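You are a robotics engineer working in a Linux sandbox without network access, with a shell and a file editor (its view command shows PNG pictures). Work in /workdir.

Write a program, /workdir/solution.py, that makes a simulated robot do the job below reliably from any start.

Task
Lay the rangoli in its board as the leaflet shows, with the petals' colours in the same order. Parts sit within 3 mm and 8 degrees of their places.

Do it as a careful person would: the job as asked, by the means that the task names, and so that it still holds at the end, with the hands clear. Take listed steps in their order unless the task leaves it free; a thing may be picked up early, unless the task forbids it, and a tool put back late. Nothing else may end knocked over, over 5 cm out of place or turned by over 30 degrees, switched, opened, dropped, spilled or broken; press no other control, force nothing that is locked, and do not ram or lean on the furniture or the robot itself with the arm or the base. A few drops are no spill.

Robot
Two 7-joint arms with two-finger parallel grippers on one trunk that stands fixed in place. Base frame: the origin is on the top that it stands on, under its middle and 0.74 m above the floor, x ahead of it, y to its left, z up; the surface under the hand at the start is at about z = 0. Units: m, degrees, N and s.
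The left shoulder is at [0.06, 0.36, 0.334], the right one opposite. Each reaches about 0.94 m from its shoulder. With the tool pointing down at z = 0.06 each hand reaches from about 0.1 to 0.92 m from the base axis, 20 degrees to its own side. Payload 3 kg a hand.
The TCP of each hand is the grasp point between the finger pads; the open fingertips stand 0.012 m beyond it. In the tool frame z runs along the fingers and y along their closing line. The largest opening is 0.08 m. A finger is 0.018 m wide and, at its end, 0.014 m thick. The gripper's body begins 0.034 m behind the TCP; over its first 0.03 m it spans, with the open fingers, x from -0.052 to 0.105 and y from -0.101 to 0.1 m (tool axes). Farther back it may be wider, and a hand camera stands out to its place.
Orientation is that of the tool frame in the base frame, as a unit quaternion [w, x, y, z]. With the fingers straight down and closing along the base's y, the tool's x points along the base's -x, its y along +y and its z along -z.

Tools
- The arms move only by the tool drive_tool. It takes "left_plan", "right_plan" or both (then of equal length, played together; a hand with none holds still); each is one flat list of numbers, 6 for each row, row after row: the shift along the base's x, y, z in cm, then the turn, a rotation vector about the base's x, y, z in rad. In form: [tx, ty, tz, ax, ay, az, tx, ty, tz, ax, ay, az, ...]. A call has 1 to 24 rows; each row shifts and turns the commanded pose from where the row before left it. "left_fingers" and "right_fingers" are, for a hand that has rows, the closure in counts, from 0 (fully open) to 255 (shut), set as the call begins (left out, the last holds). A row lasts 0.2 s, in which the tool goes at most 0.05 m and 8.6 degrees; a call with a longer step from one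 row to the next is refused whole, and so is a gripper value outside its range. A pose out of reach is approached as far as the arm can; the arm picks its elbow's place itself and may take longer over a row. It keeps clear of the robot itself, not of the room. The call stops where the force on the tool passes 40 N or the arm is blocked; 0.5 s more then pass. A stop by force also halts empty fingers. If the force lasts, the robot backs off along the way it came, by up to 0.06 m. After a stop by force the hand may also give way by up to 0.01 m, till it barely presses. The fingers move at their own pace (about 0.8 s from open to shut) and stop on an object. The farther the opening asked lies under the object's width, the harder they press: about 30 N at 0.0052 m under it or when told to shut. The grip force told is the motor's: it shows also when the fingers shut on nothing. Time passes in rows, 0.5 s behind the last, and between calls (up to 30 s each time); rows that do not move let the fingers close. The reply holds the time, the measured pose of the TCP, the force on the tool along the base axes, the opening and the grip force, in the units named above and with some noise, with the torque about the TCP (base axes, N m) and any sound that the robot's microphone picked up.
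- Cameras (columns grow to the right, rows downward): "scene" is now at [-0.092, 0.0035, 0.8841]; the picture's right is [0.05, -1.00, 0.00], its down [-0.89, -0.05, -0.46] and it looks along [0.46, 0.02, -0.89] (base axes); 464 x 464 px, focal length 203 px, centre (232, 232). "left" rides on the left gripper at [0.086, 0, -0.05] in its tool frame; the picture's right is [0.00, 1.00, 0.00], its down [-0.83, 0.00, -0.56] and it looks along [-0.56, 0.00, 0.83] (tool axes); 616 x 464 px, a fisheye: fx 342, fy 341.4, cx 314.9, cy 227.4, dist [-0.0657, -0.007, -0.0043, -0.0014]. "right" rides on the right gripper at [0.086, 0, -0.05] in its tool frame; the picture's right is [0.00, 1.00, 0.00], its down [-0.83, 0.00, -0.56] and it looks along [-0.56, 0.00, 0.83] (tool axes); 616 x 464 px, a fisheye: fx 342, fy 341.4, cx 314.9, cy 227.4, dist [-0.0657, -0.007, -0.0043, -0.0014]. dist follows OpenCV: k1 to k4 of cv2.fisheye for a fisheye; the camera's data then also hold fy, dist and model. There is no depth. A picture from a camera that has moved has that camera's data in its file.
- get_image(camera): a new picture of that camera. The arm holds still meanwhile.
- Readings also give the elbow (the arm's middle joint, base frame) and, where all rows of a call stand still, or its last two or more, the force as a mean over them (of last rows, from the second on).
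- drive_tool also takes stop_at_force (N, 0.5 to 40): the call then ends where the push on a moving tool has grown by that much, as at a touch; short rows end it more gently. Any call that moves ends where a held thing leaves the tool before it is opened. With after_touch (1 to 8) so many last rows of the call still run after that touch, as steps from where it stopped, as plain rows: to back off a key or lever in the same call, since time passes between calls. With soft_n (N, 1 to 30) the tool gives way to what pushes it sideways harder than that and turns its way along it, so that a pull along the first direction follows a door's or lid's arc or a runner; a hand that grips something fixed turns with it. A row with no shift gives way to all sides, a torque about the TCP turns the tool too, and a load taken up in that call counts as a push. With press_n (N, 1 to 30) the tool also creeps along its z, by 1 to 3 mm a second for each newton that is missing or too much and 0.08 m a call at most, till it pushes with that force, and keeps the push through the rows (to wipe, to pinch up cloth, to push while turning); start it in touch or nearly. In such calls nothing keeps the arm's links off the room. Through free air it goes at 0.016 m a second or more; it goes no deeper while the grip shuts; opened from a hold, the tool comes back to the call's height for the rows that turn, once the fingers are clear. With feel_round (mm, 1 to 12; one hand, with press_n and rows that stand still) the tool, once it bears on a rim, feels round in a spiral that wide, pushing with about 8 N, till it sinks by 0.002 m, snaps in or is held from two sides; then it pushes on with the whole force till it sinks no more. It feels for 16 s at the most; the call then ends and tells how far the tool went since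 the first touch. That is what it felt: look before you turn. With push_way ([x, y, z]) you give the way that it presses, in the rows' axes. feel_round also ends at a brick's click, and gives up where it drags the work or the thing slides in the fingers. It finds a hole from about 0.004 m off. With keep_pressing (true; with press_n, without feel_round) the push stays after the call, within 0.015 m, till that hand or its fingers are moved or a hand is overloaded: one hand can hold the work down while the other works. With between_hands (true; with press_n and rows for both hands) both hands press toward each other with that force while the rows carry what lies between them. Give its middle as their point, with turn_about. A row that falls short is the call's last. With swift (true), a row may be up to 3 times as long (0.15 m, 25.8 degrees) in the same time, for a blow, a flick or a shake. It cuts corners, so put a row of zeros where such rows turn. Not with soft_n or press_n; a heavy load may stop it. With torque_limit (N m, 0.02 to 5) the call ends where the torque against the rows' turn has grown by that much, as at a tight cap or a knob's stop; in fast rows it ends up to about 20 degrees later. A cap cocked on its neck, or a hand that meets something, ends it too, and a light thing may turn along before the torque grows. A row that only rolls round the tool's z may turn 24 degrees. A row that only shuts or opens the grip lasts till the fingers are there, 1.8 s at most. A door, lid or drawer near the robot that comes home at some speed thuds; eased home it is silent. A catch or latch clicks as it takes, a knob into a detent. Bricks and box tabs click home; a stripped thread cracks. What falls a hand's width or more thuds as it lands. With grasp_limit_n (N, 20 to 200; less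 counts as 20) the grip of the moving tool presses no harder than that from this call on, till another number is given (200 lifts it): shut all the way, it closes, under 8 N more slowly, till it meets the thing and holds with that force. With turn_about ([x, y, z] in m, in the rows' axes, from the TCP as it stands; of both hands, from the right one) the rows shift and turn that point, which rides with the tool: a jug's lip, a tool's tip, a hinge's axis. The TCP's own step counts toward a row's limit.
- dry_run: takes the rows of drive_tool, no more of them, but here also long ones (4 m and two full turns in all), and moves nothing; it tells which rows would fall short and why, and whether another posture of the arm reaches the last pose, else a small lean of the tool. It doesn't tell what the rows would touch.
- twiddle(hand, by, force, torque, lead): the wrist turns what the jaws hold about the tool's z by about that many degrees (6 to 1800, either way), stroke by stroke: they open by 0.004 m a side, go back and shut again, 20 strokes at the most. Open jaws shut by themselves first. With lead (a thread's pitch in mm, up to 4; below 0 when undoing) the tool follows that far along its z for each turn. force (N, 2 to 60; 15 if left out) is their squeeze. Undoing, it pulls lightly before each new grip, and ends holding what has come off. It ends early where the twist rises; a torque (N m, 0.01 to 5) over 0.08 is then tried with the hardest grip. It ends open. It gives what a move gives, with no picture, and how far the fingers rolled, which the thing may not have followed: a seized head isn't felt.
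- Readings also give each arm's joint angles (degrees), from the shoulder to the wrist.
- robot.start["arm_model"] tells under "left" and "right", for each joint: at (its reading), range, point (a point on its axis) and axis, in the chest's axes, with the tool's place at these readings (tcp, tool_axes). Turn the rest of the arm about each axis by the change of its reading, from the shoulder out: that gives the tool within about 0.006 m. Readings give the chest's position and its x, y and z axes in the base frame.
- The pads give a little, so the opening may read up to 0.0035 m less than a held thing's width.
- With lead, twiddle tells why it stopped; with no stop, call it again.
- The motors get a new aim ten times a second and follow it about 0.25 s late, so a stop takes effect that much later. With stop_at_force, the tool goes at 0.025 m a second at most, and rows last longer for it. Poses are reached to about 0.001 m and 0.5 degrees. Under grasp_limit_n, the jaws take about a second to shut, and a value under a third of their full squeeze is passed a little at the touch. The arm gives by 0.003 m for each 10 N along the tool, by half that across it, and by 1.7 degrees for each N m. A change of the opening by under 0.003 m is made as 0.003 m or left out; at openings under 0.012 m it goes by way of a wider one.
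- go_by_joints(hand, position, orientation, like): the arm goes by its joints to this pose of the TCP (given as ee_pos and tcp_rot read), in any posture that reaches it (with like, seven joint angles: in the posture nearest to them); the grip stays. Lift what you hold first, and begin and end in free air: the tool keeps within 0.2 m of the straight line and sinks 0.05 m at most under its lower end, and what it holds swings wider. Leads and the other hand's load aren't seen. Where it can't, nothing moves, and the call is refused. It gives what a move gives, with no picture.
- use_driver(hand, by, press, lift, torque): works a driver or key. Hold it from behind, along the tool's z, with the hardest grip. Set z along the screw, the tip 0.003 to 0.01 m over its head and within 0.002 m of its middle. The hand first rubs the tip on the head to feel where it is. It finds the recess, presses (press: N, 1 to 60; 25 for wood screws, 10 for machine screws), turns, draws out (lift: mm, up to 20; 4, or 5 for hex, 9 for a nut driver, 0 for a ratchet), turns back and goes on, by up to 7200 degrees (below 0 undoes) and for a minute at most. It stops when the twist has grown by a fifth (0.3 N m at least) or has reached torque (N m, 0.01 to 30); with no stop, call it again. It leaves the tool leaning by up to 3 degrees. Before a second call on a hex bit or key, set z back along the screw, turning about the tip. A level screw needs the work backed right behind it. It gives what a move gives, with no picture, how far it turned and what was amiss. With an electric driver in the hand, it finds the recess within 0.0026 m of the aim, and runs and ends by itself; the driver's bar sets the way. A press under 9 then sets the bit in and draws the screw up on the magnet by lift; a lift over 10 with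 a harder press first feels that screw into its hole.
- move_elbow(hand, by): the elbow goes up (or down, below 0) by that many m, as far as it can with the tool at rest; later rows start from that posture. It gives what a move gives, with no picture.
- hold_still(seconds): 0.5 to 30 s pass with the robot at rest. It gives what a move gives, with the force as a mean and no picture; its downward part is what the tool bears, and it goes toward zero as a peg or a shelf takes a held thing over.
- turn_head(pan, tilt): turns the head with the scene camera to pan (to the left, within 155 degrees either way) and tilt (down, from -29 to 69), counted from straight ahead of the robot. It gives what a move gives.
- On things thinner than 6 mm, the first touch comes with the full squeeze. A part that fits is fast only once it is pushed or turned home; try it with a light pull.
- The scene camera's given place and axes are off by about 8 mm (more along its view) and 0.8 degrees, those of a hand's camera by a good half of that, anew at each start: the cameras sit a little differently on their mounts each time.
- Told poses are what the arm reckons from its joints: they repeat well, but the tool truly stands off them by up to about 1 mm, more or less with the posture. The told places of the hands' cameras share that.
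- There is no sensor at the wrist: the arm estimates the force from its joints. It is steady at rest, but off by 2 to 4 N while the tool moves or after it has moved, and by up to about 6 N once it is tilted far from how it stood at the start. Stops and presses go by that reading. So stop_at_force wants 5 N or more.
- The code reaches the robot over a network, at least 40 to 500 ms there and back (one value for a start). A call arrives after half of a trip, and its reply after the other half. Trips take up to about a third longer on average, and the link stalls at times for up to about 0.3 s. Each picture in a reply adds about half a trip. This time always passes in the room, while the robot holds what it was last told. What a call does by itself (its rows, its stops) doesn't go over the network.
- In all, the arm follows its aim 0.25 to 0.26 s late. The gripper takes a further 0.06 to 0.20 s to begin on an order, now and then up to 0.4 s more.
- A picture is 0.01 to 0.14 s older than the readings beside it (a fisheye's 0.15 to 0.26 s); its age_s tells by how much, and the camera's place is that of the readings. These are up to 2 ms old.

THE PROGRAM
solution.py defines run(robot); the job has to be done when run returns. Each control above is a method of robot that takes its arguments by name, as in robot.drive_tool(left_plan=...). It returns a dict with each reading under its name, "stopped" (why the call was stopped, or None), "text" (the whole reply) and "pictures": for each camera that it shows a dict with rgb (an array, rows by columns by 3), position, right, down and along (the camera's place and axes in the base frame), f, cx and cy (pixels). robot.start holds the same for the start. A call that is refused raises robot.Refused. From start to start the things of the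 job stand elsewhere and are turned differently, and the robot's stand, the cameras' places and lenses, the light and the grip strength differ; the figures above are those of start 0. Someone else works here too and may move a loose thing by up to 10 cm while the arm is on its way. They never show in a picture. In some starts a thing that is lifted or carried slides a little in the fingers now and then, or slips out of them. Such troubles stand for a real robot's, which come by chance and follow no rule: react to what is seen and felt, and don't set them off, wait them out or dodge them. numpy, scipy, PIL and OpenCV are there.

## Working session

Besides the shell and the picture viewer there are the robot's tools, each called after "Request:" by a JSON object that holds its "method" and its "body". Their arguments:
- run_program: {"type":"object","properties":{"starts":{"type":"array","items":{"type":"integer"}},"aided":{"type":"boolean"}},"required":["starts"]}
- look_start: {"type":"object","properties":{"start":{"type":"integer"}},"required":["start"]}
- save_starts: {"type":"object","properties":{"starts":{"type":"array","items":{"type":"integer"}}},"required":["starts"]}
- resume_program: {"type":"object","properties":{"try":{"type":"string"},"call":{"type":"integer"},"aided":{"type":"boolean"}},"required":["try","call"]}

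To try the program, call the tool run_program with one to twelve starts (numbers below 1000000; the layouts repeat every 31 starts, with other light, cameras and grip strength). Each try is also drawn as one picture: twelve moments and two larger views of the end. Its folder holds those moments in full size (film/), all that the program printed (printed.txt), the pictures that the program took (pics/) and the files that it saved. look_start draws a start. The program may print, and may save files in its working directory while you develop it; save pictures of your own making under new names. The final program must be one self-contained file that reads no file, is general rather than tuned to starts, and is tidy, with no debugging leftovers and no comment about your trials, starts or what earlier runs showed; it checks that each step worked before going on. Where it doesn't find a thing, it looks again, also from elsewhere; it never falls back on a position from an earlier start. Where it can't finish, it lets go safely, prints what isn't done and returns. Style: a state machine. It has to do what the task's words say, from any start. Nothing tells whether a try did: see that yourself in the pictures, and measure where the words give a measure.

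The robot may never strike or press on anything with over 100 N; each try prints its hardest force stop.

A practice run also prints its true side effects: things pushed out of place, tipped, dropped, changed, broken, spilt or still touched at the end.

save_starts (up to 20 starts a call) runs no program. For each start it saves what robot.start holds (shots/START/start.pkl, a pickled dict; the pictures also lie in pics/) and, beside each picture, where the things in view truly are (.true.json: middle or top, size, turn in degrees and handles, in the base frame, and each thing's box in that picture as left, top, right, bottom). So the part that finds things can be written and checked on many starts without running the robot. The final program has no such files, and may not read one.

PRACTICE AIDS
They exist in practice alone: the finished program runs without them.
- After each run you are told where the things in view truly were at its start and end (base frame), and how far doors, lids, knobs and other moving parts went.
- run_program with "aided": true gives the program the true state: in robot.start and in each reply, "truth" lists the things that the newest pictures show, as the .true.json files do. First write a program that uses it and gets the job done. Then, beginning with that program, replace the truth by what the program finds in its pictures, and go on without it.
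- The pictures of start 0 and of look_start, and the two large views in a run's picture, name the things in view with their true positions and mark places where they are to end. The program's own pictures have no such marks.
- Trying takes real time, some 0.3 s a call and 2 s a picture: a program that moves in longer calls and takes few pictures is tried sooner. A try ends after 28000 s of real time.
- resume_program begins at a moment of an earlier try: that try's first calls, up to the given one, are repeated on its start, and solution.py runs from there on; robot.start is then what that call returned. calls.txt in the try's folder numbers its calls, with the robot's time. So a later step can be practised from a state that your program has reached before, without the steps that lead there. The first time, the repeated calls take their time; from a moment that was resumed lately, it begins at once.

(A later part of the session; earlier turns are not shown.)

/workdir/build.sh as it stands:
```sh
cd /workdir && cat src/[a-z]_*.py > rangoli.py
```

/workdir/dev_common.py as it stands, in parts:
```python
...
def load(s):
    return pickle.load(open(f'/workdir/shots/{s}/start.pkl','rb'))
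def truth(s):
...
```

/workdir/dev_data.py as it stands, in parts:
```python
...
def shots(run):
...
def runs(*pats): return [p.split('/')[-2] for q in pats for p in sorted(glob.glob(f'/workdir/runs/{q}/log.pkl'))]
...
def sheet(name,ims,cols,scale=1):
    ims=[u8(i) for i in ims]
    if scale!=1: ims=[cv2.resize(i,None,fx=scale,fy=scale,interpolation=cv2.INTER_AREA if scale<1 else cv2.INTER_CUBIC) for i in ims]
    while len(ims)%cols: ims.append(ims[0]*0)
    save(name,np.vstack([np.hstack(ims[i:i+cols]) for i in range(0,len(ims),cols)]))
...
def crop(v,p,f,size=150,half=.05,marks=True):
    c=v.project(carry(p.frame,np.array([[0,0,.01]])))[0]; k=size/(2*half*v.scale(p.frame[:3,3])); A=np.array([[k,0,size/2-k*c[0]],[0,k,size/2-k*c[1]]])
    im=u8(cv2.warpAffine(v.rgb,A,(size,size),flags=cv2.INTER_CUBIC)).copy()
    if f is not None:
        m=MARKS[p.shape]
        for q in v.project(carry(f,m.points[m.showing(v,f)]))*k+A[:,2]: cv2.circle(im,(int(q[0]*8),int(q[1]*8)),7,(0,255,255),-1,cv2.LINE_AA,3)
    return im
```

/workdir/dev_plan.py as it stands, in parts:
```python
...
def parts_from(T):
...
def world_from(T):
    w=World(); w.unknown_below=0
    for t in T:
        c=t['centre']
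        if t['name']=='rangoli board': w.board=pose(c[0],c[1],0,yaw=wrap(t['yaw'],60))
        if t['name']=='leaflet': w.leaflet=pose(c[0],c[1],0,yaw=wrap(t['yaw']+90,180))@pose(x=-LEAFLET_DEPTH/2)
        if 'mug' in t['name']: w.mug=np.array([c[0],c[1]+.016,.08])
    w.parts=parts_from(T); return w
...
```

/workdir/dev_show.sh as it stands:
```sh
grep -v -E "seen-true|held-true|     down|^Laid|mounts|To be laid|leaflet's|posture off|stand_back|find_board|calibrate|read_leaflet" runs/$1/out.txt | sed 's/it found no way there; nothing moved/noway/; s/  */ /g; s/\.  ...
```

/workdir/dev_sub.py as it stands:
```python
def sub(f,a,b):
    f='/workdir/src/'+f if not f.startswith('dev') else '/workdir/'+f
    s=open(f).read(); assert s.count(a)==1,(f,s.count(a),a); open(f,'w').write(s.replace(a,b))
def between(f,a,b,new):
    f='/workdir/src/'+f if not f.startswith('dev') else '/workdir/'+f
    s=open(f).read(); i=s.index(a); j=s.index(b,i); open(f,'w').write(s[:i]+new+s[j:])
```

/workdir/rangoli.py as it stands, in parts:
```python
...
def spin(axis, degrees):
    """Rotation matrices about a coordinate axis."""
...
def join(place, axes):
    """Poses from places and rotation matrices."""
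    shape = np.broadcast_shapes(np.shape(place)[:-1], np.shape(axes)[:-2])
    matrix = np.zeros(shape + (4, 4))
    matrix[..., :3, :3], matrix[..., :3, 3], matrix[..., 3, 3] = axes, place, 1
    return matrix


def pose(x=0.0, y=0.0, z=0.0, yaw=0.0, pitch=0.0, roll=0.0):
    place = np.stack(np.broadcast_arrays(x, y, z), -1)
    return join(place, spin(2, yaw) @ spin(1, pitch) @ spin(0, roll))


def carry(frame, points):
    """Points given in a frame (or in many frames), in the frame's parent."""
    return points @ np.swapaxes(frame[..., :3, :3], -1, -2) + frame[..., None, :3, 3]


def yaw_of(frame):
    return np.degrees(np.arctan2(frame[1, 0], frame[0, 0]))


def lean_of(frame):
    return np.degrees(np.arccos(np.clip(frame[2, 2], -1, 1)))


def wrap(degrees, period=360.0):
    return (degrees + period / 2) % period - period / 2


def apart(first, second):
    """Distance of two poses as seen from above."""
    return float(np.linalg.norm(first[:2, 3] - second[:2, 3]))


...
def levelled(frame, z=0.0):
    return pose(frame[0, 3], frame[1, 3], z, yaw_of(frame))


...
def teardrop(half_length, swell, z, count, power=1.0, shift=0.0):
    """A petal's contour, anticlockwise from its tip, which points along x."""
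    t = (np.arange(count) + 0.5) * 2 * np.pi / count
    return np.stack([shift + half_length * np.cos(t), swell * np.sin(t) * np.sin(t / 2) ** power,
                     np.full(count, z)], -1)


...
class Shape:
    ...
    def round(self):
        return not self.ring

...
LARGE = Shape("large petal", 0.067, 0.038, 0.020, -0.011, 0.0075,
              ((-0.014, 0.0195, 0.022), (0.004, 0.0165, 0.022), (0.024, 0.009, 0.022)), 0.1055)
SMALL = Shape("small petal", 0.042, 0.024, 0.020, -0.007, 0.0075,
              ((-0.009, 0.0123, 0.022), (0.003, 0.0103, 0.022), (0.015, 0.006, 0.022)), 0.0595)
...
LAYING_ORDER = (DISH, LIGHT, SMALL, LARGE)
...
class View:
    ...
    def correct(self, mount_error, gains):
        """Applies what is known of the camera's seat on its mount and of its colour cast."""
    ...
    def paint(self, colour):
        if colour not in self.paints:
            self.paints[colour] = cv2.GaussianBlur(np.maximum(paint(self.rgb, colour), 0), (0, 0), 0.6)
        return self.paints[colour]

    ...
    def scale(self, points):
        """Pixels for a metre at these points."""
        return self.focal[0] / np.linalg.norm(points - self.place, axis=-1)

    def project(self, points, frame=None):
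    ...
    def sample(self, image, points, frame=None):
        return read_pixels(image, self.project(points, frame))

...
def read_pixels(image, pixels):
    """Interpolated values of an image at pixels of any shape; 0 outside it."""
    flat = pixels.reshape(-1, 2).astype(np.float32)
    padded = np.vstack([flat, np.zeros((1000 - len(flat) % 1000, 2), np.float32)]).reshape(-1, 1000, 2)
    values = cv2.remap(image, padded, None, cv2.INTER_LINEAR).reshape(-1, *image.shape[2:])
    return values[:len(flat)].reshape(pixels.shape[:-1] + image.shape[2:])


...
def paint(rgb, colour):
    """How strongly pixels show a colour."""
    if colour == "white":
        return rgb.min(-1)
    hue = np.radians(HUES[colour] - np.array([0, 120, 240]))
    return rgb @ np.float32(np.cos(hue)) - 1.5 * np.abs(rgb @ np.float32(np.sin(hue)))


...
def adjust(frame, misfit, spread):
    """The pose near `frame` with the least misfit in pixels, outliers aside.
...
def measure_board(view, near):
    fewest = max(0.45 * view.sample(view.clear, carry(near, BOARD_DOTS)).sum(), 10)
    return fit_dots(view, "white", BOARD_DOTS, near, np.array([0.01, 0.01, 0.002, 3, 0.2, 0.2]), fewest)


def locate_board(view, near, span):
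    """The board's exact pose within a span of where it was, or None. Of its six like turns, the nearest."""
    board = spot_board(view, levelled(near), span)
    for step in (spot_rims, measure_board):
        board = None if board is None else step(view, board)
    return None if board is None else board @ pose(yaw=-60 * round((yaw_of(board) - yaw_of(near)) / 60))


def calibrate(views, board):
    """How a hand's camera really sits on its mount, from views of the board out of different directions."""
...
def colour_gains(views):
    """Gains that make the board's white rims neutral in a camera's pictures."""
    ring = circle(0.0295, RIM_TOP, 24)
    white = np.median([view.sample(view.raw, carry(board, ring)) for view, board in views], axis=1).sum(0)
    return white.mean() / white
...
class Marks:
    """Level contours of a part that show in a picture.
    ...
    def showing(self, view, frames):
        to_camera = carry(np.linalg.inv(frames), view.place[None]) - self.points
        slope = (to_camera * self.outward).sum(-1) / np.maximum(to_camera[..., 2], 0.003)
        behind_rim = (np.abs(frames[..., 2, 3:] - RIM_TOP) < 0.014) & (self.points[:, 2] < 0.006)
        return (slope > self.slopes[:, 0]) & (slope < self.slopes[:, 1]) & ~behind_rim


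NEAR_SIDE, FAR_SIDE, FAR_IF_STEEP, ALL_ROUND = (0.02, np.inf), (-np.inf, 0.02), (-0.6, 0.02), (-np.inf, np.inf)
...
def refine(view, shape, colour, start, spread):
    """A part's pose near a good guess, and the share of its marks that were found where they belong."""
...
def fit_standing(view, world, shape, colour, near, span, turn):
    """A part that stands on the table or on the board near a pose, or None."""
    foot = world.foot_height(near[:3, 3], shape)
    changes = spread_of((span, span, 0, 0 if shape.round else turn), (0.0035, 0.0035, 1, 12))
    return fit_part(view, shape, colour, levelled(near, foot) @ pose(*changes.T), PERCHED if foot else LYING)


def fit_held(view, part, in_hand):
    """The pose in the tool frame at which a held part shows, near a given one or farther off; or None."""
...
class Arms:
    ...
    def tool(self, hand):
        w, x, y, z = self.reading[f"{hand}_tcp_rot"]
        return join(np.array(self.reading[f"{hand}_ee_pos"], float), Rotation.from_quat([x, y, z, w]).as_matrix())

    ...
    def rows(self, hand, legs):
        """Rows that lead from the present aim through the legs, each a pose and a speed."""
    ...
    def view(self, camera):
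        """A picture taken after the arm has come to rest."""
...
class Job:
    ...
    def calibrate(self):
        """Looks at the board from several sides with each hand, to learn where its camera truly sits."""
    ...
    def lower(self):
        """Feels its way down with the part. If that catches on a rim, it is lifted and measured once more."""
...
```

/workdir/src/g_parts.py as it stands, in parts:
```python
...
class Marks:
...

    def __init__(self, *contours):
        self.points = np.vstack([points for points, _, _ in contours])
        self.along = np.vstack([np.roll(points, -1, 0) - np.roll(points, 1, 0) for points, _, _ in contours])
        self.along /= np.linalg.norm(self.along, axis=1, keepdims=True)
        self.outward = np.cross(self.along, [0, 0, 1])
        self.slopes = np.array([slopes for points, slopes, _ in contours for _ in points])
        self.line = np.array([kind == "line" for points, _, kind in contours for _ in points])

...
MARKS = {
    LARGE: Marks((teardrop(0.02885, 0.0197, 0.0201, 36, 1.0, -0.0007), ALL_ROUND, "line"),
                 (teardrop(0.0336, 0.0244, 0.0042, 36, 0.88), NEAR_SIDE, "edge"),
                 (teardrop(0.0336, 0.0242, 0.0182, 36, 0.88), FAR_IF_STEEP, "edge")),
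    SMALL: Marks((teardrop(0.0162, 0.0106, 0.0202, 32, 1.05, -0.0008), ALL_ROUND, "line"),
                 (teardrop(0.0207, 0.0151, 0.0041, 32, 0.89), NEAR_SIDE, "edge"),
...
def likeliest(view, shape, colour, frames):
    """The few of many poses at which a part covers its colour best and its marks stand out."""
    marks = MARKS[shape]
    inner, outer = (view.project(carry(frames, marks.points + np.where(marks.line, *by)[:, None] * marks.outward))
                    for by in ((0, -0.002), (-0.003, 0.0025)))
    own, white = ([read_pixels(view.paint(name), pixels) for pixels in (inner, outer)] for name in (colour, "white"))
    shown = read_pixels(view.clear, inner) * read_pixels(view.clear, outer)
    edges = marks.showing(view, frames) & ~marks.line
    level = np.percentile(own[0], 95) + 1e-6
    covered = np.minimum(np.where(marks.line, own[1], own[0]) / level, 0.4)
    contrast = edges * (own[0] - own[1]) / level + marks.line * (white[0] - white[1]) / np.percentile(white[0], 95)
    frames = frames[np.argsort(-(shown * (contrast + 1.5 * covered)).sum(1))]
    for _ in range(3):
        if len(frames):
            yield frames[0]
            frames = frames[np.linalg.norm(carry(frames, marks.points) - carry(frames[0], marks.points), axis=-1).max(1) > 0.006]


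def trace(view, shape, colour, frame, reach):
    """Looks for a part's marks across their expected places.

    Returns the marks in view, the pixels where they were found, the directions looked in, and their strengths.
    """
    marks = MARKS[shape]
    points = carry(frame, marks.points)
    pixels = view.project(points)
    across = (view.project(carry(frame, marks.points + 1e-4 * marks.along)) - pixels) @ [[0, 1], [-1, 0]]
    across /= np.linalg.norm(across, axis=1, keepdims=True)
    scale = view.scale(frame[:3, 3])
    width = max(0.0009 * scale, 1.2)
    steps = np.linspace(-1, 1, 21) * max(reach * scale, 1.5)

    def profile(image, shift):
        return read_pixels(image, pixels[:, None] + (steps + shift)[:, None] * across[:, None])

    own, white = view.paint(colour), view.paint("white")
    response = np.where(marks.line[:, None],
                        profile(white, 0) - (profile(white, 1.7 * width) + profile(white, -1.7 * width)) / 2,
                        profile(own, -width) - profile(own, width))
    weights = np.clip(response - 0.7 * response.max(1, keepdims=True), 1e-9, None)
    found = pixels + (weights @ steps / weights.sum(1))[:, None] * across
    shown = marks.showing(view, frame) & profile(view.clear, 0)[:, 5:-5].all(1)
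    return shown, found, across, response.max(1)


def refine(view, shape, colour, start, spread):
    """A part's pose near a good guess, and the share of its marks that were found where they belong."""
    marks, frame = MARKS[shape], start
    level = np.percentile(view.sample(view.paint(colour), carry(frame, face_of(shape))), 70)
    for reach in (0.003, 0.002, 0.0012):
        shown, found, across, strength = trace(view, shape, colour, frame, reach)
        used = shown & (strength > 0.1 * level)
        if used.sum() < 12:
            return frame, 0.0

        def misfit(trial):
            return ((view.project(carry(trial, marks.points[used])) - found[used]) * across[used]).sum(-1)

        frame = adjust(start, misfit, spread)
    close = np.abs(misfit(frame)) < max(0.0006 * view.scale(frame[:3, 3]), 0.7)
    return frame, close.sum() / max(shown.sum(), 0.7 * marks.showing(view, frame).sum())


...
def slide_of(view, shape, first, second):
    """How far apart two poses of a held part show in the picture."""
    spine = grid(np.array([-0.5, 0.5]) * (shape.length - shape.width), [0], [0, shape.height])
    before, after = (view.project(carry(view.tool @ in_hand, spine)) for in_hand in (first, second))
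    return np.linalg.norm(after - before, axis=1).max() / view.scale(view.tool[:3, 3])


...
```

```bash
cd /workdir && sh dev_show.sh 015_start18 160 | tail -32; echo; grep -n "tea light" runs/015_start13/out.txt | sed 's/  */ /g; s/\. / /g' | cut -c1-130 | tail -30 | awk 'NR%2==0'; tail -3 runs/015_start13/calls.txt | cut -c1-200; ls runs/015_start13
```

```text
 SLID [ 0.7 0.5 -0.7] [0.3 0.3 1 ]
 STOPPED drive_tool stopped in row 11 (right hand): the force on the tool changed by as much as
The yellow small petal has caught on something
 SLID [-1.3 -0.7 -0.8] [-0.1 -3.3 -0.7]
 STOPPED drive_tool stopped in row 11 (right hand): the force on the tool changed by as much as
The yellow small petal has caught on something
[348] 628s divert
 REFUSED go_by_joints right [ 0.488 -0.423 0.114] [-21 7 4 154 -58 4 -46.] noway
 REFUSED go_by_joints right [ 0.488 -0.423 0.114] [-21 7 4 154 -58 4 -46.] noway
The yellow small petal has been set aside for a better grip
[360] 646s yellow small petal [ 0.384 -0.529] right -> yellow small petal at -60 degrees tilt 15 [-26 8 -1 156 31 27 34.]
 REFUSED go_by_joints right [ 0.325 -0.275 0.1 ] [ -13 11 9 152 -143 -22 -128.] noway
 REFUSED go_by_joints right [ 0.441 -0.298 0.103] [-14 10 4 153 -98 -10 -89.] noway
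[381] 676s orange large petal [0.471 0.098] right -> orange large petal at 30 degrees tilt 0 [ 47 33 1 114 -1 33 -44.]
 SLID [ 0.9 -1.2 0.6] [0.7 0.1 0.6]
[397] 701s blue large petal [ 0.503 -0.001] right -> blue large petal at 90 degrees tilt 0 [ 41 28 -1 123 1 29 58.]
 SLID [2.2 1 1.3] [-3.9 3.4 -0.7]
[412] 724s pink large petal [0.302 0.057] left -> pink large petal at 150 degrees tilt 0 [ 50 10 1 156 -1 14 0.]
[430] 751s survey
 mug [0.675 0.285 0.081] bare 444 parts 15
[458] 807s survey
 mug [0.674 0.287 0.081] bare 455 parts 15
[493] 877s survey
 mug [0.673 0.281 0.081] bare 458 parts 15
[537] 944s survey
 mug [0.673 0.284 0.081] bare 458 parts 15
[580] 1011s survey
GIVING UP a part is missing or out of reach
 mug [0.673 0.284 0.081] bare 458 parts 15
[580] 1011s finish
Not laid: orange large petal at -150 degrees, blue large petal at -90 degrees, pink large petal at -30 degrees
clock 1010.4 calls 583 setbacks 18 1015s

172:The white tea light in the middle is not seen to lie right
175:The white tea light has to be taken in another way
179:[582] 1022s white tea light [ 0.359 -0.232] left -> white tea light in the middle tilt 0 [ 64 37 -0 101 0 42 -88.]
182:The white tea light in the middle is not seen to lie right
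185:The white tea light has to be taken in another way
189:[614] 1081s white tea light [ 0.359 -0.232] left -> white tea light in the middle tilt 0 [ 62 37 1 101 -1 42 -84.]
192:The white tea light in the middle is not seen to lie right
195:The white tea light has to be taken in another way
199:[646] 1139s white tea light [ 0.359 -0.232] left -> white tea light in the middle tilt 0 [ 64 37 -1 101 1 42 -36.]
202:The white tea light in the middle is not seen to lie right
205:The white tea light has to be taken in another way
209:[678] 1194s white tea light [ 0.359 -0.232] left -> white tea light in the middle tilt 0 [ 64 37 -1 101 1 42 -32.]
212:The white tea light in the middle is not seen to lie right
215:The white tea light has to be taken in another way
221:Not laid: white tea light in the middle
705 1265.9 s get_image
706 1269.9 s go_by_joints
707 1272.6 s go_by_joints
calls.txt
film
film.png
log.pkl
out.txt
pics
printed.txt
solution.py
```

```bash
cd /workdir && cat > dev_t.py <<'E'
from dev_data import *
for run in runs('015*'):
    L=pickle.load(open(f'runs/{run}/log.pkl','rb')); out=[]
    for i,(n,kw,r) in enumerate(L):
        if n=='drive_tool':
            for h in HANDS:
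                if kw.get(h+'_fingers')==255: out.append((i,h[0],r[h+'_width']*1000,r[h+'_grasp_force'],r['text']))
    print(run,' '.join('%d%s:%.1f/%.0f'%o[:4] for o in out if 30<o[2]<36.4 or o is out[0]))
    if run=='015_start13':
        for n,kw,r in L:
            if isinstance(r,dict) and 'text' in r and 'sound' in r['text'].lower(): print('   ',n,r['tag'],[l for l in r['text'].splitlines() if 'sound' in l.lower()])
        print([o[4] for o in out if 30<o[2]<36.4][0])
E
python3 dev_t.py
```

```text
015_start1 59r:50.9/33 74r:34.6/34 87r:34.6/33
015_start11 59l:51.1/26 76r:34.6/26
015_start13 92r:51.0/38 135r:32.4/38 154l:31.6/38
clock: 226.7
left_ee_pos: [0.3197, 0.8538, 0.3861]
left_tcp_rot: [0.023, -0.012, 1.0, 0.012]
left_contact_force: [0.8, 1.5, -0.9]
left_mean force: [0.73, 1.44, -0.97]
left_wrist_torque: [-0.18, 0.14, -0.02]
left_width: 0.08
left_grasp_force: 0.1
left_joint angles: [27.3, -20.7, -81.8, 112.3, -20.7, 69.3, -45.8]
left_elbow: [0.008, 0.4791, 0.6339]
right_ee_pos: [0.1184, -0.6253, 0.0177]
right_tcp_rot: [-0.001, 0.976, 0.22, -0.001]
right_contact_force: [0.8, 0.3, -1.0]
right_mean force: [0.78, 0.29, -1.18]
right_wrist_torque: [-0.02, 0.1, -0.11]
right_width: 0.0324
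right_grasp_force: 37.9
right_joint angles: [-68.9, 23.8, -21.2, 150.8, -129.8, -10.8, -163.4]
right_elbow: [0.104, -0.555, 0.5919]
right joints allow a turn about the tool's z of: [360.0, -80.0]
chest position: [-0.0, -0.0001, 0.3341]
chest axes: [[1.0, 0.0, 0.0], [0.0, 1.0, 0.0], [0.0, 0.0, 1.0]]
head pan, tilt: [-25.2, 65.2]
015_start16 61r:50.8/32 76r:34.7/33 93l:34.7/34
015_start17 63r:51.1/44 78r:34.2/44
015_start18 62r:51.2/23 78r:34.8/23 95l:34.8/23
015_start23 94r:51.0/27 131r:35.1/27 150l:34.7/27
015_start25 63r:51.0/40 78r:33.7/41 95r:33.7/40
015_start28 92r:50.9/41 139r:33.8/41
015_start4 59l:51.2/33 90l:33.6/34 105l:33.6/34
015_start5 56r:51.0/32 72r:34.4/32
015_start9 56r:51.0/42 71r:33.4/42
```

```bash
cd /workdir && cat > dev_held.py <<'E'
from dev_data import *
import os
def tool_of(r,c):
    w,x,y,z=r[c+'_tcp_rot']; return join(np.array(r[c+'_ee_pos']),Rotation.from_quat([x,y,z,w]).as_matrix())
def mounted(run):
    V=shots(run); s=int(run.split('start')[1]); w=world_from(truth(s%31 if not os.path.exists(f'shots/{s}') else s)); f=f'runs/{run}/mount3.pkl'
    if not os.path.exists(f):
        M={}
        for h in HANDS:
            seen=[(v,b) for v in V if v.hand==h and v.tag in('calibrate','board') and (b:=locate_board(v,w.board,.05)) is not None]
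            M[h]=calibrate(seen,w.board)[0],colour_gains(seen)
        pickle.dump(M,open(f,'wb'))
    M=pickle.load(open(f,'rb'))
    for v in V:
        if v.hand: v.correct(*M[v.hand])
    return w,V
def records(run):
    """(approach view, grasp view, first align view, part seen at the approach, true part at grasp, true part at align)"""
    w,V=mounted(run); out=[]
    for k,v in enumerate(V):
        if v.tag=='align' and V[k-1].tag=='grasp':
            a,g=V[k-2],V[k-1]
            near=lambda x:min(parts_from(x.truth),key=lambda q:np.linalg.norm((q.frame-x.tool)[:3,3]))
            p=min(parts_from(a.truth),key=lambda p:apart(p.frame,g.tool))
            if p.frame[2,3]>.005: continue
            fit=fit_standing(a,w,p.shape,p.colour,p.frame,.004,12)
            if fit: out.append((a,g,v,fit,near(g),near(v),p))
    return w,out
def six(T):
    return np.r_[T[:3,3]*1000,Rotation.from_matrix(T[:3,:3]).as_euler('ZYX',degrees=True)]
E
cat > dev_t.py <<'E'
from dev_held import *
ims=[]
for run,idx in (('015_start28',(247,282,299,187)),('015_start23',(230,299,328,354))):
    w,R=records(run)
    for i in idx:
        a,g,v,p,tg,tv,t0=min(R,key=lambda r:abs(r[0].i-i-3))
        l0=fit_held(g,p,np.linalg.inv(g.tool)@p.frame); l1=fit_held(v,p,l0)
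        ims+=[crop(g,tg,None,200,.035),crop(g,tg,g.tool@l0,200,.035),crop(v,tv,None,200,.035),crop(v,tv,v.tool@l1,200,.035)]
        print(run,i,p,'yaw seen %.1f true0 %.1f trueg %.1f fitg %.1f | truev %.1f fitv %.1f'%tuple(wrap(yaw_of(np.linalg.inv(x.tool@DOWNWARD)@f),180) for x,f in((g,p.frame),(g,t0.frame),(g,tg.frame),(g,g.tool@l0),(v,tv.frame),(v,v.tool@l1))))
sheet('t.png',ims,8)
E
python3 dev_t.py; grep -n "def save" -A3 dev_common.py
```

```text
015_start28 247 yellow small petal yaw seen 0.1 true0 0.2 trueg 1.2 fitg 1.2 | truev 1.1 fitv -13.7
015_start28 282 yellow small petal yaw seen -0.1 true0 0.3 trueg 0.3 fitg -0.2 | truev -0.6 fitv -6.4
015_start28 299 yellow small petal yaw seen 0.3 true0 -0.1 trueg 0.9 fitg 1.0 | truev 1.4 fitv -5.8
015_start28 187 green small petal yaw seen 0.5 true0 1.2 trueg 0.2 fitg 0.4 | truev 0.5 fitv 0.4
015_start23 230 yellow small petal yaw seen -0.1 true0 -0.0 trueg -1.0 fitg -5.4 | truev -1.3 fitv -4.5
015_start23 299 green small petal yaw seen 0.0 true0 -0.8 trueg -1.8 fitg -1.3 | truev -7.1 fitv -3.0
015_start23 328 green small petal yaw seen 0.0 true0 0.0 trueg -1.0 fitg -0.8 | truev -1.0 fitv 3.0
015_start23 354 green small petal yaw seen 0.1 true0 0.2 trueg -1.8 fitg -0.9 | truev -1.0 fitv 2.6
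13:def save(name,rgb):
14-    cv2.imwrite('/workdir/pics/'+name,cv2.cvtColor(np.ascontiguousarray(rgb),cv2.COLOR_RGB2BGR))
15-def project(cam,P):
16-    P=np.asarray(P,float)
```

View /workdir/pics/t.png

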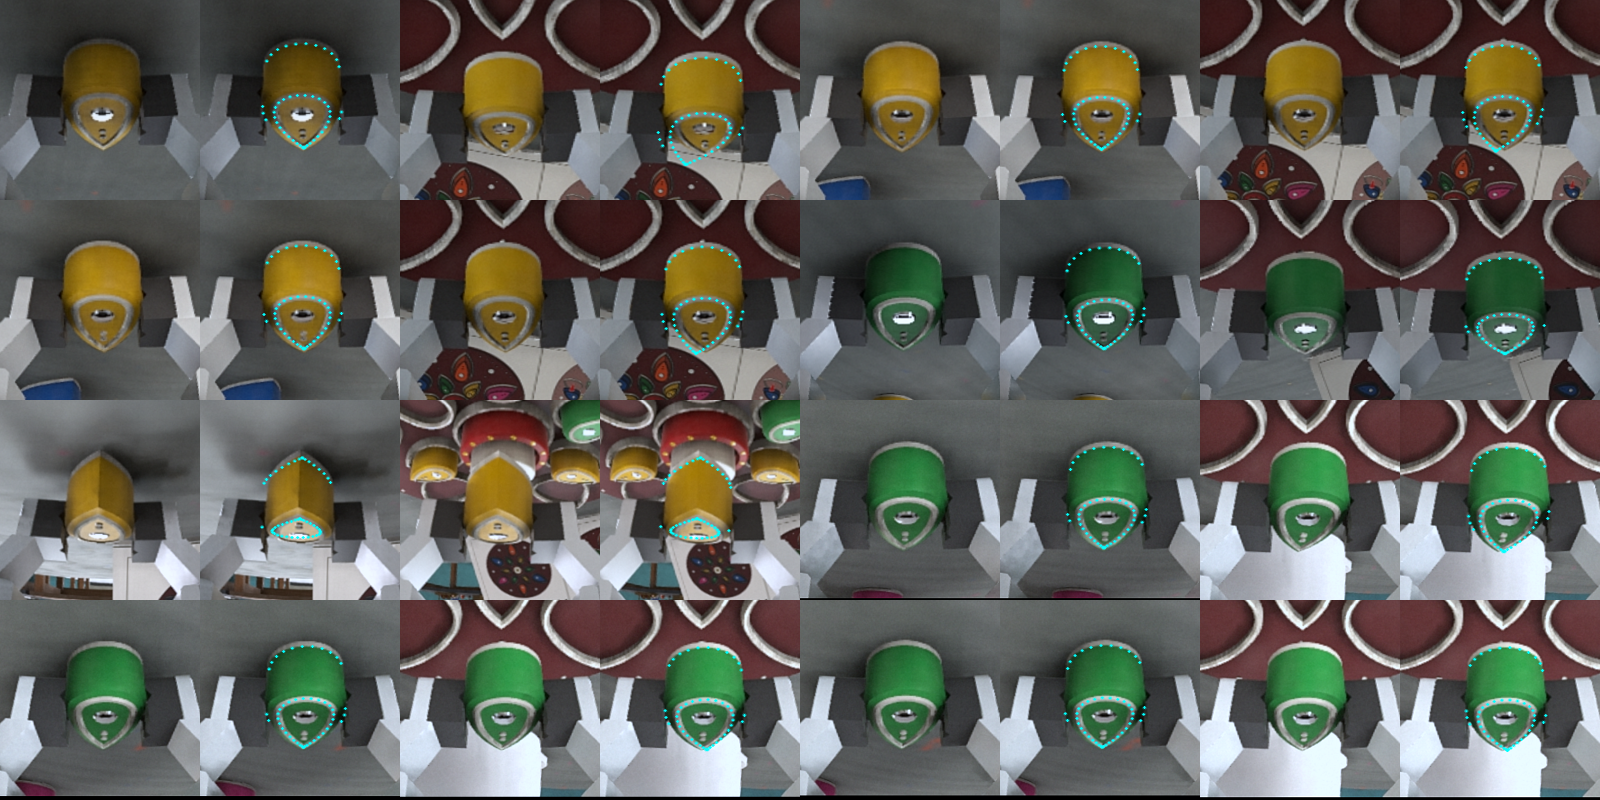

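```bash
cd /workdir && cat > dev_t.py <<'E'
from dev_held import *
import copy
ALL={}
for run in runs('015*','013*'):
    w,R=records(run); ALL[run]=R
    for r in R:
        for v in r[:3]: v.paints={}; v.raw=None; v.rgb=v.rgb.astype(np.float16)
pickle.dump(ALL,open('/tmp/held.pkl','wb'))
print(sum(map(len,ALL.values())))
E
python3 dev_t.py; cat > dev_t2.py <<'E'
from dev_held import *
def load_held():
    A=pickle.load(open('/tmp/held.pkl','rb'))
    for R in A.values():
        for r in R:
            for v in r[:3]: v.rgb=v.rgb.astype(np.float32)
    return A
if __name__=='__main__':
    A=load_held(); ims=[]; seen=set()
    for run in ('015_start28','015_start17','015_start5','015_start25'):
        for a,g,v,p,tg,tv,t0 in A[run]:
            key=(p.colour,p.shape.name,(np.linalg.inv(v.tool)@tv.frame)[0,0]>0)
            if key in seen: continue
            seen.add(key); h=.03 if p.shape is SMALL or p.shape.name=='small petal' else .042
            p.shape={s.name:s for s in LAYING_ORDER}[p.shape.name]; tv.shape=p.shape
            ims.append(crop(v,tv,None,260,h)); u=copy.copy(v) if 0 else v; rgb=v.rgb; c=v.paint(p.colour); v.rgb=np.dstack([c]*3)*230/np.percentile(c[200:400,230:400],99); ims.append(crop(v,tv,None,260,h)); v.rgb=rgb
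    sheet('t.png',ims[:24],6)
E
python3 dev_t2.py
```

```text
234
```

View /workdir/pics/t.png

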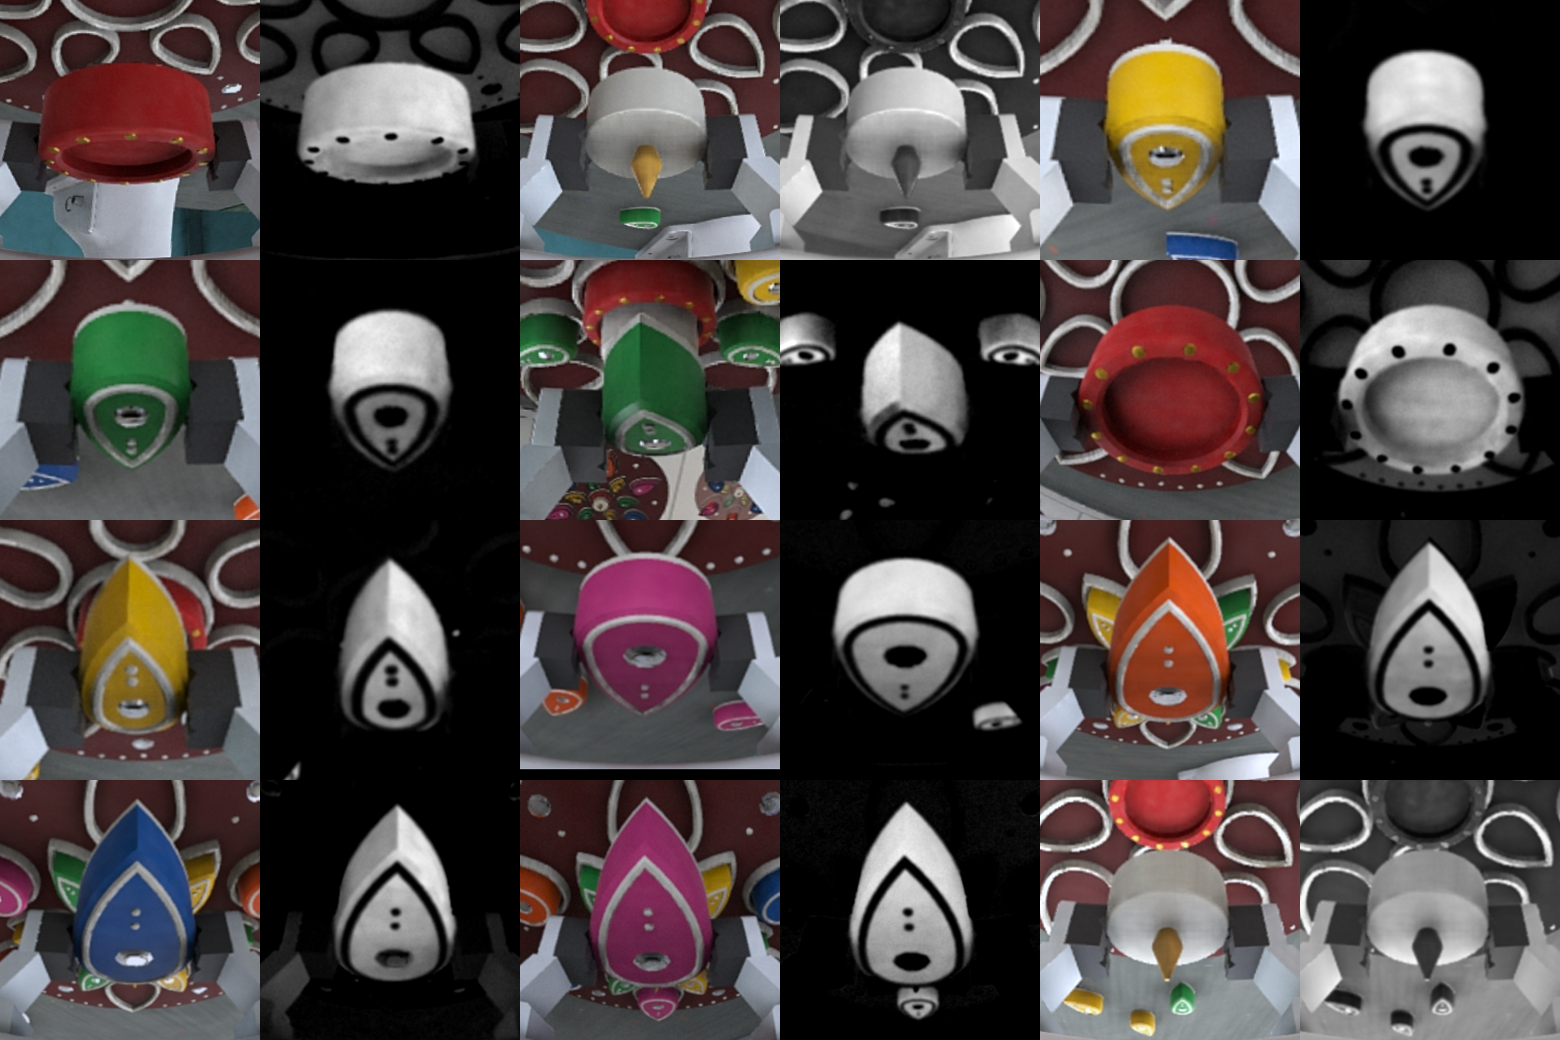

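```bash
cd /workdir && cat > dev_t2.py <<'E'
from dev_held import *
SH={s.name:s for s in LAYING_ORDER}
def load_held():
    A=pickle.load(open('/tmp/held.pkl','rb'))
    for R in A.values():
        for r in R:
            for v in r[:3]: v.rgb=v.rgb.astype(np.float32)
            for p in r[3:]: p.shape=SH[p.shape.name]
    return A
E
cat > dev_t.py <<'E'
from dev_t2 import *
import rangoli
A=load_held()
def mk(P,n):
    P=P/1000
    return Marks((teardrop(P[0],P[1],P[2],n,P[3]*1000,P[4]),ALL_ROUND,'edge'),(teardrop(P[5],P[6],P[7],n,P[8]*1000,P[9])[::-1],(-np.inf,0.5),'edge'),(teardrop(P[10],P[11],P[12],n,P[13]*1000,P[14]),NEAR_SIDE,'edge'))
def tr(view,marks,colour,frame,reach,width=1.3):
    points=carry(frame,marks.points); pixels=view.project(points)
    across=(view.project(carry(frame,marks.points+1e-4*marks.along))-pixels)@[[0,1],[-1,0]]; across/=np.linalg.norm(across,axis=1,keepdims=True)
    steps=np.linspace(-1,1,21)*reach*view.scale(frame[:3,3]); pr=lambda im,s:read_pixels(im,pixels[:,None]+(steps+s)[:,None]*across[:,None])
    own=view.paint(colour); resp=pr(own,-width)-pr(own,width); W=np.clip(resp-.7*resp.max(1,keepdims=True),1e-9,None)
    lev=np.percentile(view.sample(own,points),90)
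    return marks.showing(view,frame)&pr(view.clear,0)[:,5:-5].all(1)&(resp.max(1)>.2*lev),pixels+(W@steps/W.sum(1))[:,None]*across,across
for shape,P,n in((SMALL,np.array([14.5,9.3,20.2,1.05,-1.2,18,11.9,20.2,1.0,-.4,20.7,15.1,4.1,.89,0]),32),(LARGE,np.array([27,18.3,20.2,1.0,-1.2,30.8,21,20.2,1.0,-.3,33.6,24.4,4.2,.88,0]),36)):
    D=[[v,p.colour,t.frame,t.frame.copy()] for R in A.values() for a,g,h,p,tg,tv,t0 in R if p.shape is shape for v,t in((a,t0),(g,tg))]
    spread=np.array([.0008,.0008,.0006,1,.3,.3])
    for it in range(5):
        m=mk(P,n); rows=[];rhs=[]
        for d in D:
            v,c,T,F=d
            if it==0: F=refine(v,shape,c,T,spread*3)[0]
            used,found,across=tr(v,m,c,F,.0012)
            if used.sum()<20: continue
            mis=lambda trial,m=m:((v.project(carry(trial,m.points[used]))-found[used])*across[used]).sum(-1)
            F=d[3]=adjust(T,mis,spread*2); e=mis(F); w=1/np.sqrt(1+(e/.5)**2)
            JP=np.array([(mis(F,mk(P+.01*k,n))-e)/.01 for k in np.eye(15)]).T*w[:,None]
            JF=np.array([(mis(F@pose(*(k*spread*.01)))-e)/.01 for k in np.eye(6)]).T*w[:,None]
            off=six(np.linalg.inv(T)@F)/(spread*[1e3,1e3,1e3,1,1,1])
            JF=np.vstack([JF/1.5,np.eye(6)]); JP=np.vstack([JP/1.5,np.zeros((6,15))]); r=np.r_[e*w/1.5,off]
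            Q=np.eye(len(JF))-JF@np.linalg.pinv(JF); rows.append(Q@JP); rhs.append(Q@r); d.append(np.median(np.abs(e))); del d[4:]
        J=np.vstack(rows); r=np.concatenate(rhs); P=P-np.linalg.solve(J.T@J+np.eye(15)*.1,J.T@r)
        print(shape.name,len(rows),'rms %.2f'%(1.5*r.std()),P.round(2))
    O=np.array([six(np.linalg.inv(T)@F) for v,c,T,F in D]); print(' approach',O[::2].mean(0).round(2),O[::2].std(0).round(2)); print(' grasp',O[1::2].mean(0).round(2),O[1::2].std(0).round(2))
E
OMP_NUM_THREADS=1 python3 dev_t.py
```

```text
small petal 268 rms 0.42 [14.33  9.19 20.51  1.08 -1.33 17.54 11.89 20.37  0.99 -0.6  20.51 15.36  4.07  0.91  0.05]
small petal 268 rms 0.37 [14.35  9.11 20.53  1.1  -1.33 17.42 11.91 20.32  0.98 -0.63 20.55 15.52  4.05  0.92  0.1 ]
small petal 268 rms 0.36 [14.37  9.04 20.53  1.1  -1.32 17.37 11.91 20.3   0.97 -0.65 20.56 15.58  4.06  0.92  0.11]
small petal 268 rms 0.36 [14.38  8.98 20.54  1.09 -1.31 17.35 11.91 20.29  0.97 -0.66 20.56 15.61  4.06  0.92  0.12]
small petal 268 rms 0.36 [14.38  8.94 20.54  1.09 -1.31 17.33 11.92 20.28  0.97 -0.66 20.56 15.62  4.06  0.92  0.12]
 approach [-0.05  0.16 -0.07 -0.11  0.03  0.01] [0.58 0.76 0.25 0.35 0.11 0.09]
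 grasp [ 0.03  0.19  0.04 -0.12  0.09 -0.  ] [0.57 0.73 0.29 0.37 0.16 0.09]
large petal 124 rms 0.42 [26.89 18.2  20.36  0.99 -1.32 30.32 20.99 20.16  0.98 -0.46 33.15 24.8   3.84  0.91  0.06]
large petal 124 rms 0.41 [26.89 18.12 20.36  0.99 -1.36 30.07 20.95 20.06  0.96 -0.59 33.04 25.03  3.69  0.93  0.1 ]
large petal 124 rms 0.40 [26.9  18.02 20.36  0.98 -1.38 29.93 20.91 20.    0.95 -0.66 33.   25.12  3.63  0.93  0.12]
large petal 124 rms 0.40 [26.9  17.91 20.36  0.97 -1.4  29.85 20.87 19.98  0.94 -0.71 32.99 25.15  3.61  0.93  0.13]
large petal 124 rms 0.40 [26.91 17.81 20.36  0.96 -1.41 29.81 20.85 19.97  0.93 -0.73 32.98 25.15  3.6   0.93  0.13]
 approach [-0.04 -0.11 -0.23 -0.21  0.06  0.01] [0.6  0.72 0.28 0.32 0.11 0.08]
 grasp [ 0.   -0.1   0.14 -0.1   0.14 -0.02] [0.59 0.88 0.27 0.35 0.12 0.12]
```

```bash
cd /workdir && cat > dev_t.py <<'E'
from dev_sub import *
sub('g_parts.py','''LYING = ''','''CLOSE_MARKS = {         # from close by, both edges of a petal's white line show in its colour, whatever lies behind it
    LARGE: Marks((teardrop(0.0269, 0.0178, 0.0204, 36, 0.96, -0.0014), ALL_ROUND, "edge"),
                 (teardrop(0.0298, 0.02085, 0.02, 36, 0.93, -0.0007)[::-1], (-np.inf, 0.5), "edge"),
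                 (teardrop(0.033, 0.02515, 0.0036, 36, 0.93, 0.0001), NEAR_SIDE, "edge"), width=0),
    SMALL: Marks((teardrop(0.0144, 0.00895, 0.0205, 32, 1.09, -0.0013), ALL_ROUND, "edge"),
                 (teardrop(0.0173, 0.0119, 0.0203, 32, 0.97, -0.00065)[::-1], (-np.inf, 0.5), "edge"),
                 (teardrop(0.02055, 0.0156, 0.00405, 32, 0.92, 0.0001), NEAR_SIDE, "edge"), width=0)}
LYING = ''')
sub('g_parts.py','''    def __init__(self, *contours):
''','''    def __init__(self, *contours, width=0.0009):
        self.width = width
''')
sub('g_parts.py','def trace(view, shape, colour, frame, reach):','def trace(view, marks, colour, frame, reach):')
sub('g_parts.py','''    marks = MARKS[shape]
    points = carry(frame, marks.points)''','''    points = carry(frame, marks.points)''')
sub('g_parts.py','max(0.0009 * scale, 1.2)','max(marks.width * scale, 1.2)')
sub('g_parts.py','''    marks, frame = MARKS[shape], start
''','''    close_by = view.scale(start[:3, 3]) > 1700 and not shape.round
    marks, frame = (CLOSE_MARKS if close_by else MARKS)[shape], start
''')
sub('g_parts.py','trace(view, shape, colour, frame, reach)','trace(view, marks, colour, frame, reach)')
E
python3 dev_t.py; sh build.sh; cat > dev_eval.py <<'E'
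from dev_t2 import *
np.set_printoptions(precision=1,suppress=True,linewidth=200,sign=' ',floatmode='fixed')
A=load_held(); E={}
for run,R in A.items():
    for a,g,v,p,tg,tv,t0 in R:
        tb=world_from(v.truth).board
        if tb is None: continue
        b=measure_board(v,tb)
        p=fit_standing(a,world_from(v.truth),p.shape,p.colour,p.frame,.004,12)
        l0=p and fit_held(g,p,np.linalg.inv(g.tool)@p.frame); l1=None if l0 is None else fit_held(v,p,l0)
        if l1 is None or b is None: print('none',run,v.i,p,l0 is None,b is None); continue
        frame,across=g.tool@l0,g.tool[:3,1]
        frame=join(p.frame[:3,3]+across*(across@(frame-p.frame)[:3,3]),spin(2,yaw_of(frame)-yaw_of(p.frame))@p.frame[:3,:3])
        h0=np.linalg.inv(g.tool)@frame; h1=l1@np.linalg.inv(l0)@h0
        ax=levelled(v.tool)[:3,:3]; row=[]
        for h in (h0,h1,l1):
            F=tb@np.linalg.inv(b)@v.tool@h
            c=(F@pose(z=.01))[:3,3]-(tv.frame[:3,3]+[0,0,.01])
            row.append(np.r_[c@ax*1000,0 if p.shape.round else wrap(yaw_of(F)-yaw_of(tv.frame))])
        sl=six(l1@np.linalg.inv(l0)); E.setdefault(p.shape.name,[]).append(row)
        if np.abs(row[1][:2]).max()>1.3 or abs(row[1][3])>2.5: print(run[4:],v.i,v.hand[0],p,'tilt',round(180-lean_of(v.tool)),*row,'slide %.1f'%(1000*slide_of(v,p.shape,l0,l1)),sl[3:])
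for k,e in E.items():
    e=np.array(e); print(k,len(e))
    for i,n in enumerate(('blind','diff','abs')): print('  ',n,'mean',np.median(e[:,i],0),'p68',np.percentile(np.abs(e[:,i]),68,axis=0),'p95',np.percentile(np.abs(e[:,i]),95,axis=0))
E
OMP_NUM_THREADS=1 python3 dev_eval.py
```

```text
bash:  4772 Killed                     OMP_NUM_THREADS=1 python3 dev_eval.py
```

```bash
cd /workdir && cat > dev_t2.py <<'E'
from dev_held import *
import copy
SH={s.name:s for s in LAYING_ORDER}
def each_held(f='/tmp/held.pkl'):
    A=pickle.load(open(f,'rb'))
    for run,R in A.items():
        for r in R:
            r=[copy.copy(x) for x in r]
            for v in r[:3]: v.rgb=v.rgb.astype(np.float32); v.paints={}
            for p in r[3:]: p.shape=SH[p.shape.name]
            yield run,r
E
python3 - <<'E'
s=open('/workdir/dev_eval.py').read()
s=s.replace("A=load_held(); E={}\nfor run,R in A.items():\n    for a,g,v,p,tg,tv,t0 in R:\n","E={}\nif 1:\n    for run,(a,g,v,p,tg,tv,t0) in each_held():\n")
open('/workdir/dev_eval.py','w').write(s)
E
OMP_NUM_THREADS=1 python3 dev_eval.py
```

```text
start1 63 r red lamp dish tilt 0 [-1.3  0.1 -0.5  0.0] [-1.6 -0.2 -0.4  0.0] [-1.1 -0.2  0.5  0.0] slide 0.4 [ 0.1 -0.2  0.1]
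start11 80 r white tea light tilt 0 [-1.4 -0.0 -1.0  0.0] [-1.8  0.3 -1.1  0.0] [-0.6  0.2 -0.0  0.0] slide 0.4 [-0.0 -2.0 -0.3]
start13 158 l white tea light tilt 0 [-2.4  0.1  0.1  0.0] [-3.2 -1.0 -1.1  0.0] [-1.7 -1.1 -0.5  0.0] slide 1.3 [ 0.8  1.9  1.0]
start16 129 r yellow small petal tilt 0 [ 0.2 -1.6 -0.5  0.3] [ 1.3 -0.5 -0.3  0.0] [ 0.9 -0.5 -0.3  0.0] slide 1.1 [ 0.3  0.3  0.3]
start18 143 r green small petal tilt 15 [ 2.1 -0.4 -0.2  0.5] [ 1.6 -0.1 -0.4  0.2] [ 0.4 -0.2 -0.5  0.2] slide 0.4 [ 0.4 -0.1  0.1]
start1 63 r red lamp dish tilt 0 [-1.3 -0.7  0.3  0.0] [-1.4 -0.4  0.4  0.0] [-1.0 -0.3  1.1  0.0] slide 0.3 [-0.0 -0.0  0.1]
none 013_start1 80 white tea light False True
start1 126 r yellow small petal tilt 0 [ 1.0  1.4  0.1  0.9] [ 1.4  1.8 -0.3  0.9] [ 1.2  1.8 -0.1  0.9] slide 0.7 [ 0.1  0.1  0.0]
start1 141 r yellow small petal tilt 0 [ 1.2  2.1 -0.8  0.6] [ 1.2  1.9 -0.2  0.8] [ 0.9  1.8 -0.3  0.8] slide 0.5 [-0.2 -0.0 -0.1]
start1 171 r green small petal tilt 15 [ 2.2  0.8  0.7  0.1] [ 1.7  1.2  0.7  0.4] [ 2.1  1.3  1.0  0.4] slide 0.6 [-0.3 -0.3  0.1]
start11 80 r white tea light tilt 0 [-1.4 -0.2  4.5  0.0] [ 2.2 -0.9  1.9  0.0] [ 3.0 -0.9  3.3  0.0] slide 4.2 [-3.2 -1.3  0.9]
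none 013_start18 65 red lamp dish False True
none 013_start18 97 white tea light False True
none 013_start18 168 green small petal False True
none 013_start18 238 yellow small petal False True
start18 259 r yellow small petal tilt 0 [-0.1 -0.3 13.4 -0.1] [  4.0   3.1  10.6 -19.4] [  3.9   3.0  10.6 -19.4] slide 7.4 [ 19.3   6.7   1.3]
lamp dish 18
   blind mean [-0.7 -0.3  0.3  0.0] p68 [ 1.0  0.6  0.5  0.0] p95 [ 1.3  1.0  1.5  0.0]
   diff mean [-0.4 -0.1  0.4  0.0] p68 [ 0.7  0.4  0.5  0.0] p95 [ 1.4  0.6  0.9  0.0]
   abs mean [-0.5 -0.1  0.9  0.0] p68 [ 0.5  0.5  1.1  0.0] p95 [ 1.1  0.6  1.4  0.0]
tea light 17
   blind mean [-0.5  0.1  0.1  0.0] p68 [ 0.8  0.6  0.7  0.0] p95 [ 1.6  0.9  1.9  0.0]
   diff mean [ 0.4  0.1  0.2  0.0] p68 [ 0.7  0.6  0.9  0.0] p95 [ 2.4  0.9  1.4  0.0]
   abs mean [ 0.2  0.2  0.6  0.0] p68 [ 0.9  0.5  1.1  0.0] p95 [ 1.9  1.0  2.3  0.0]
small petal 132
   blind mean [-0.1  0.0 -0.0 -0.1] p68 [ 0.6  0.8  0.5  0.6] p95 [ 1.3  1.7  1.6  6.6]
   diff mean [ 0.1  0.1 -0.1 -0.1] p68 [ 0.5  0.5  0.5  0.5] p95 [ 1.2  1.0  1.2  0.9]
   abs mean [-0.1  0.1  0.1 -0.1] p68 [ 0.5  0.5  0.4  0.5] p95 [ 1.2  1.0  1.1  0.9]
large petal 62
   blind mean [-0.1 -0.0  0.0  0.0] p68 [ 0.7  1.0  0.6  0.5] p95 [ 1.5  1.7  2.5  3.2]
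   diff mean [ 0.1  0.1 -0.0  0.1] p68 [ 0.5  0.6  0.4  0.5] p95 [ 1.0  1.1  1.2  0.8]
   abs mean [-0.2  0.1  0.1  0.1] p68 [ 0.5  0.6  0.5  0.5] p95 [ 0.9  1.1  1.3  0.8]
```

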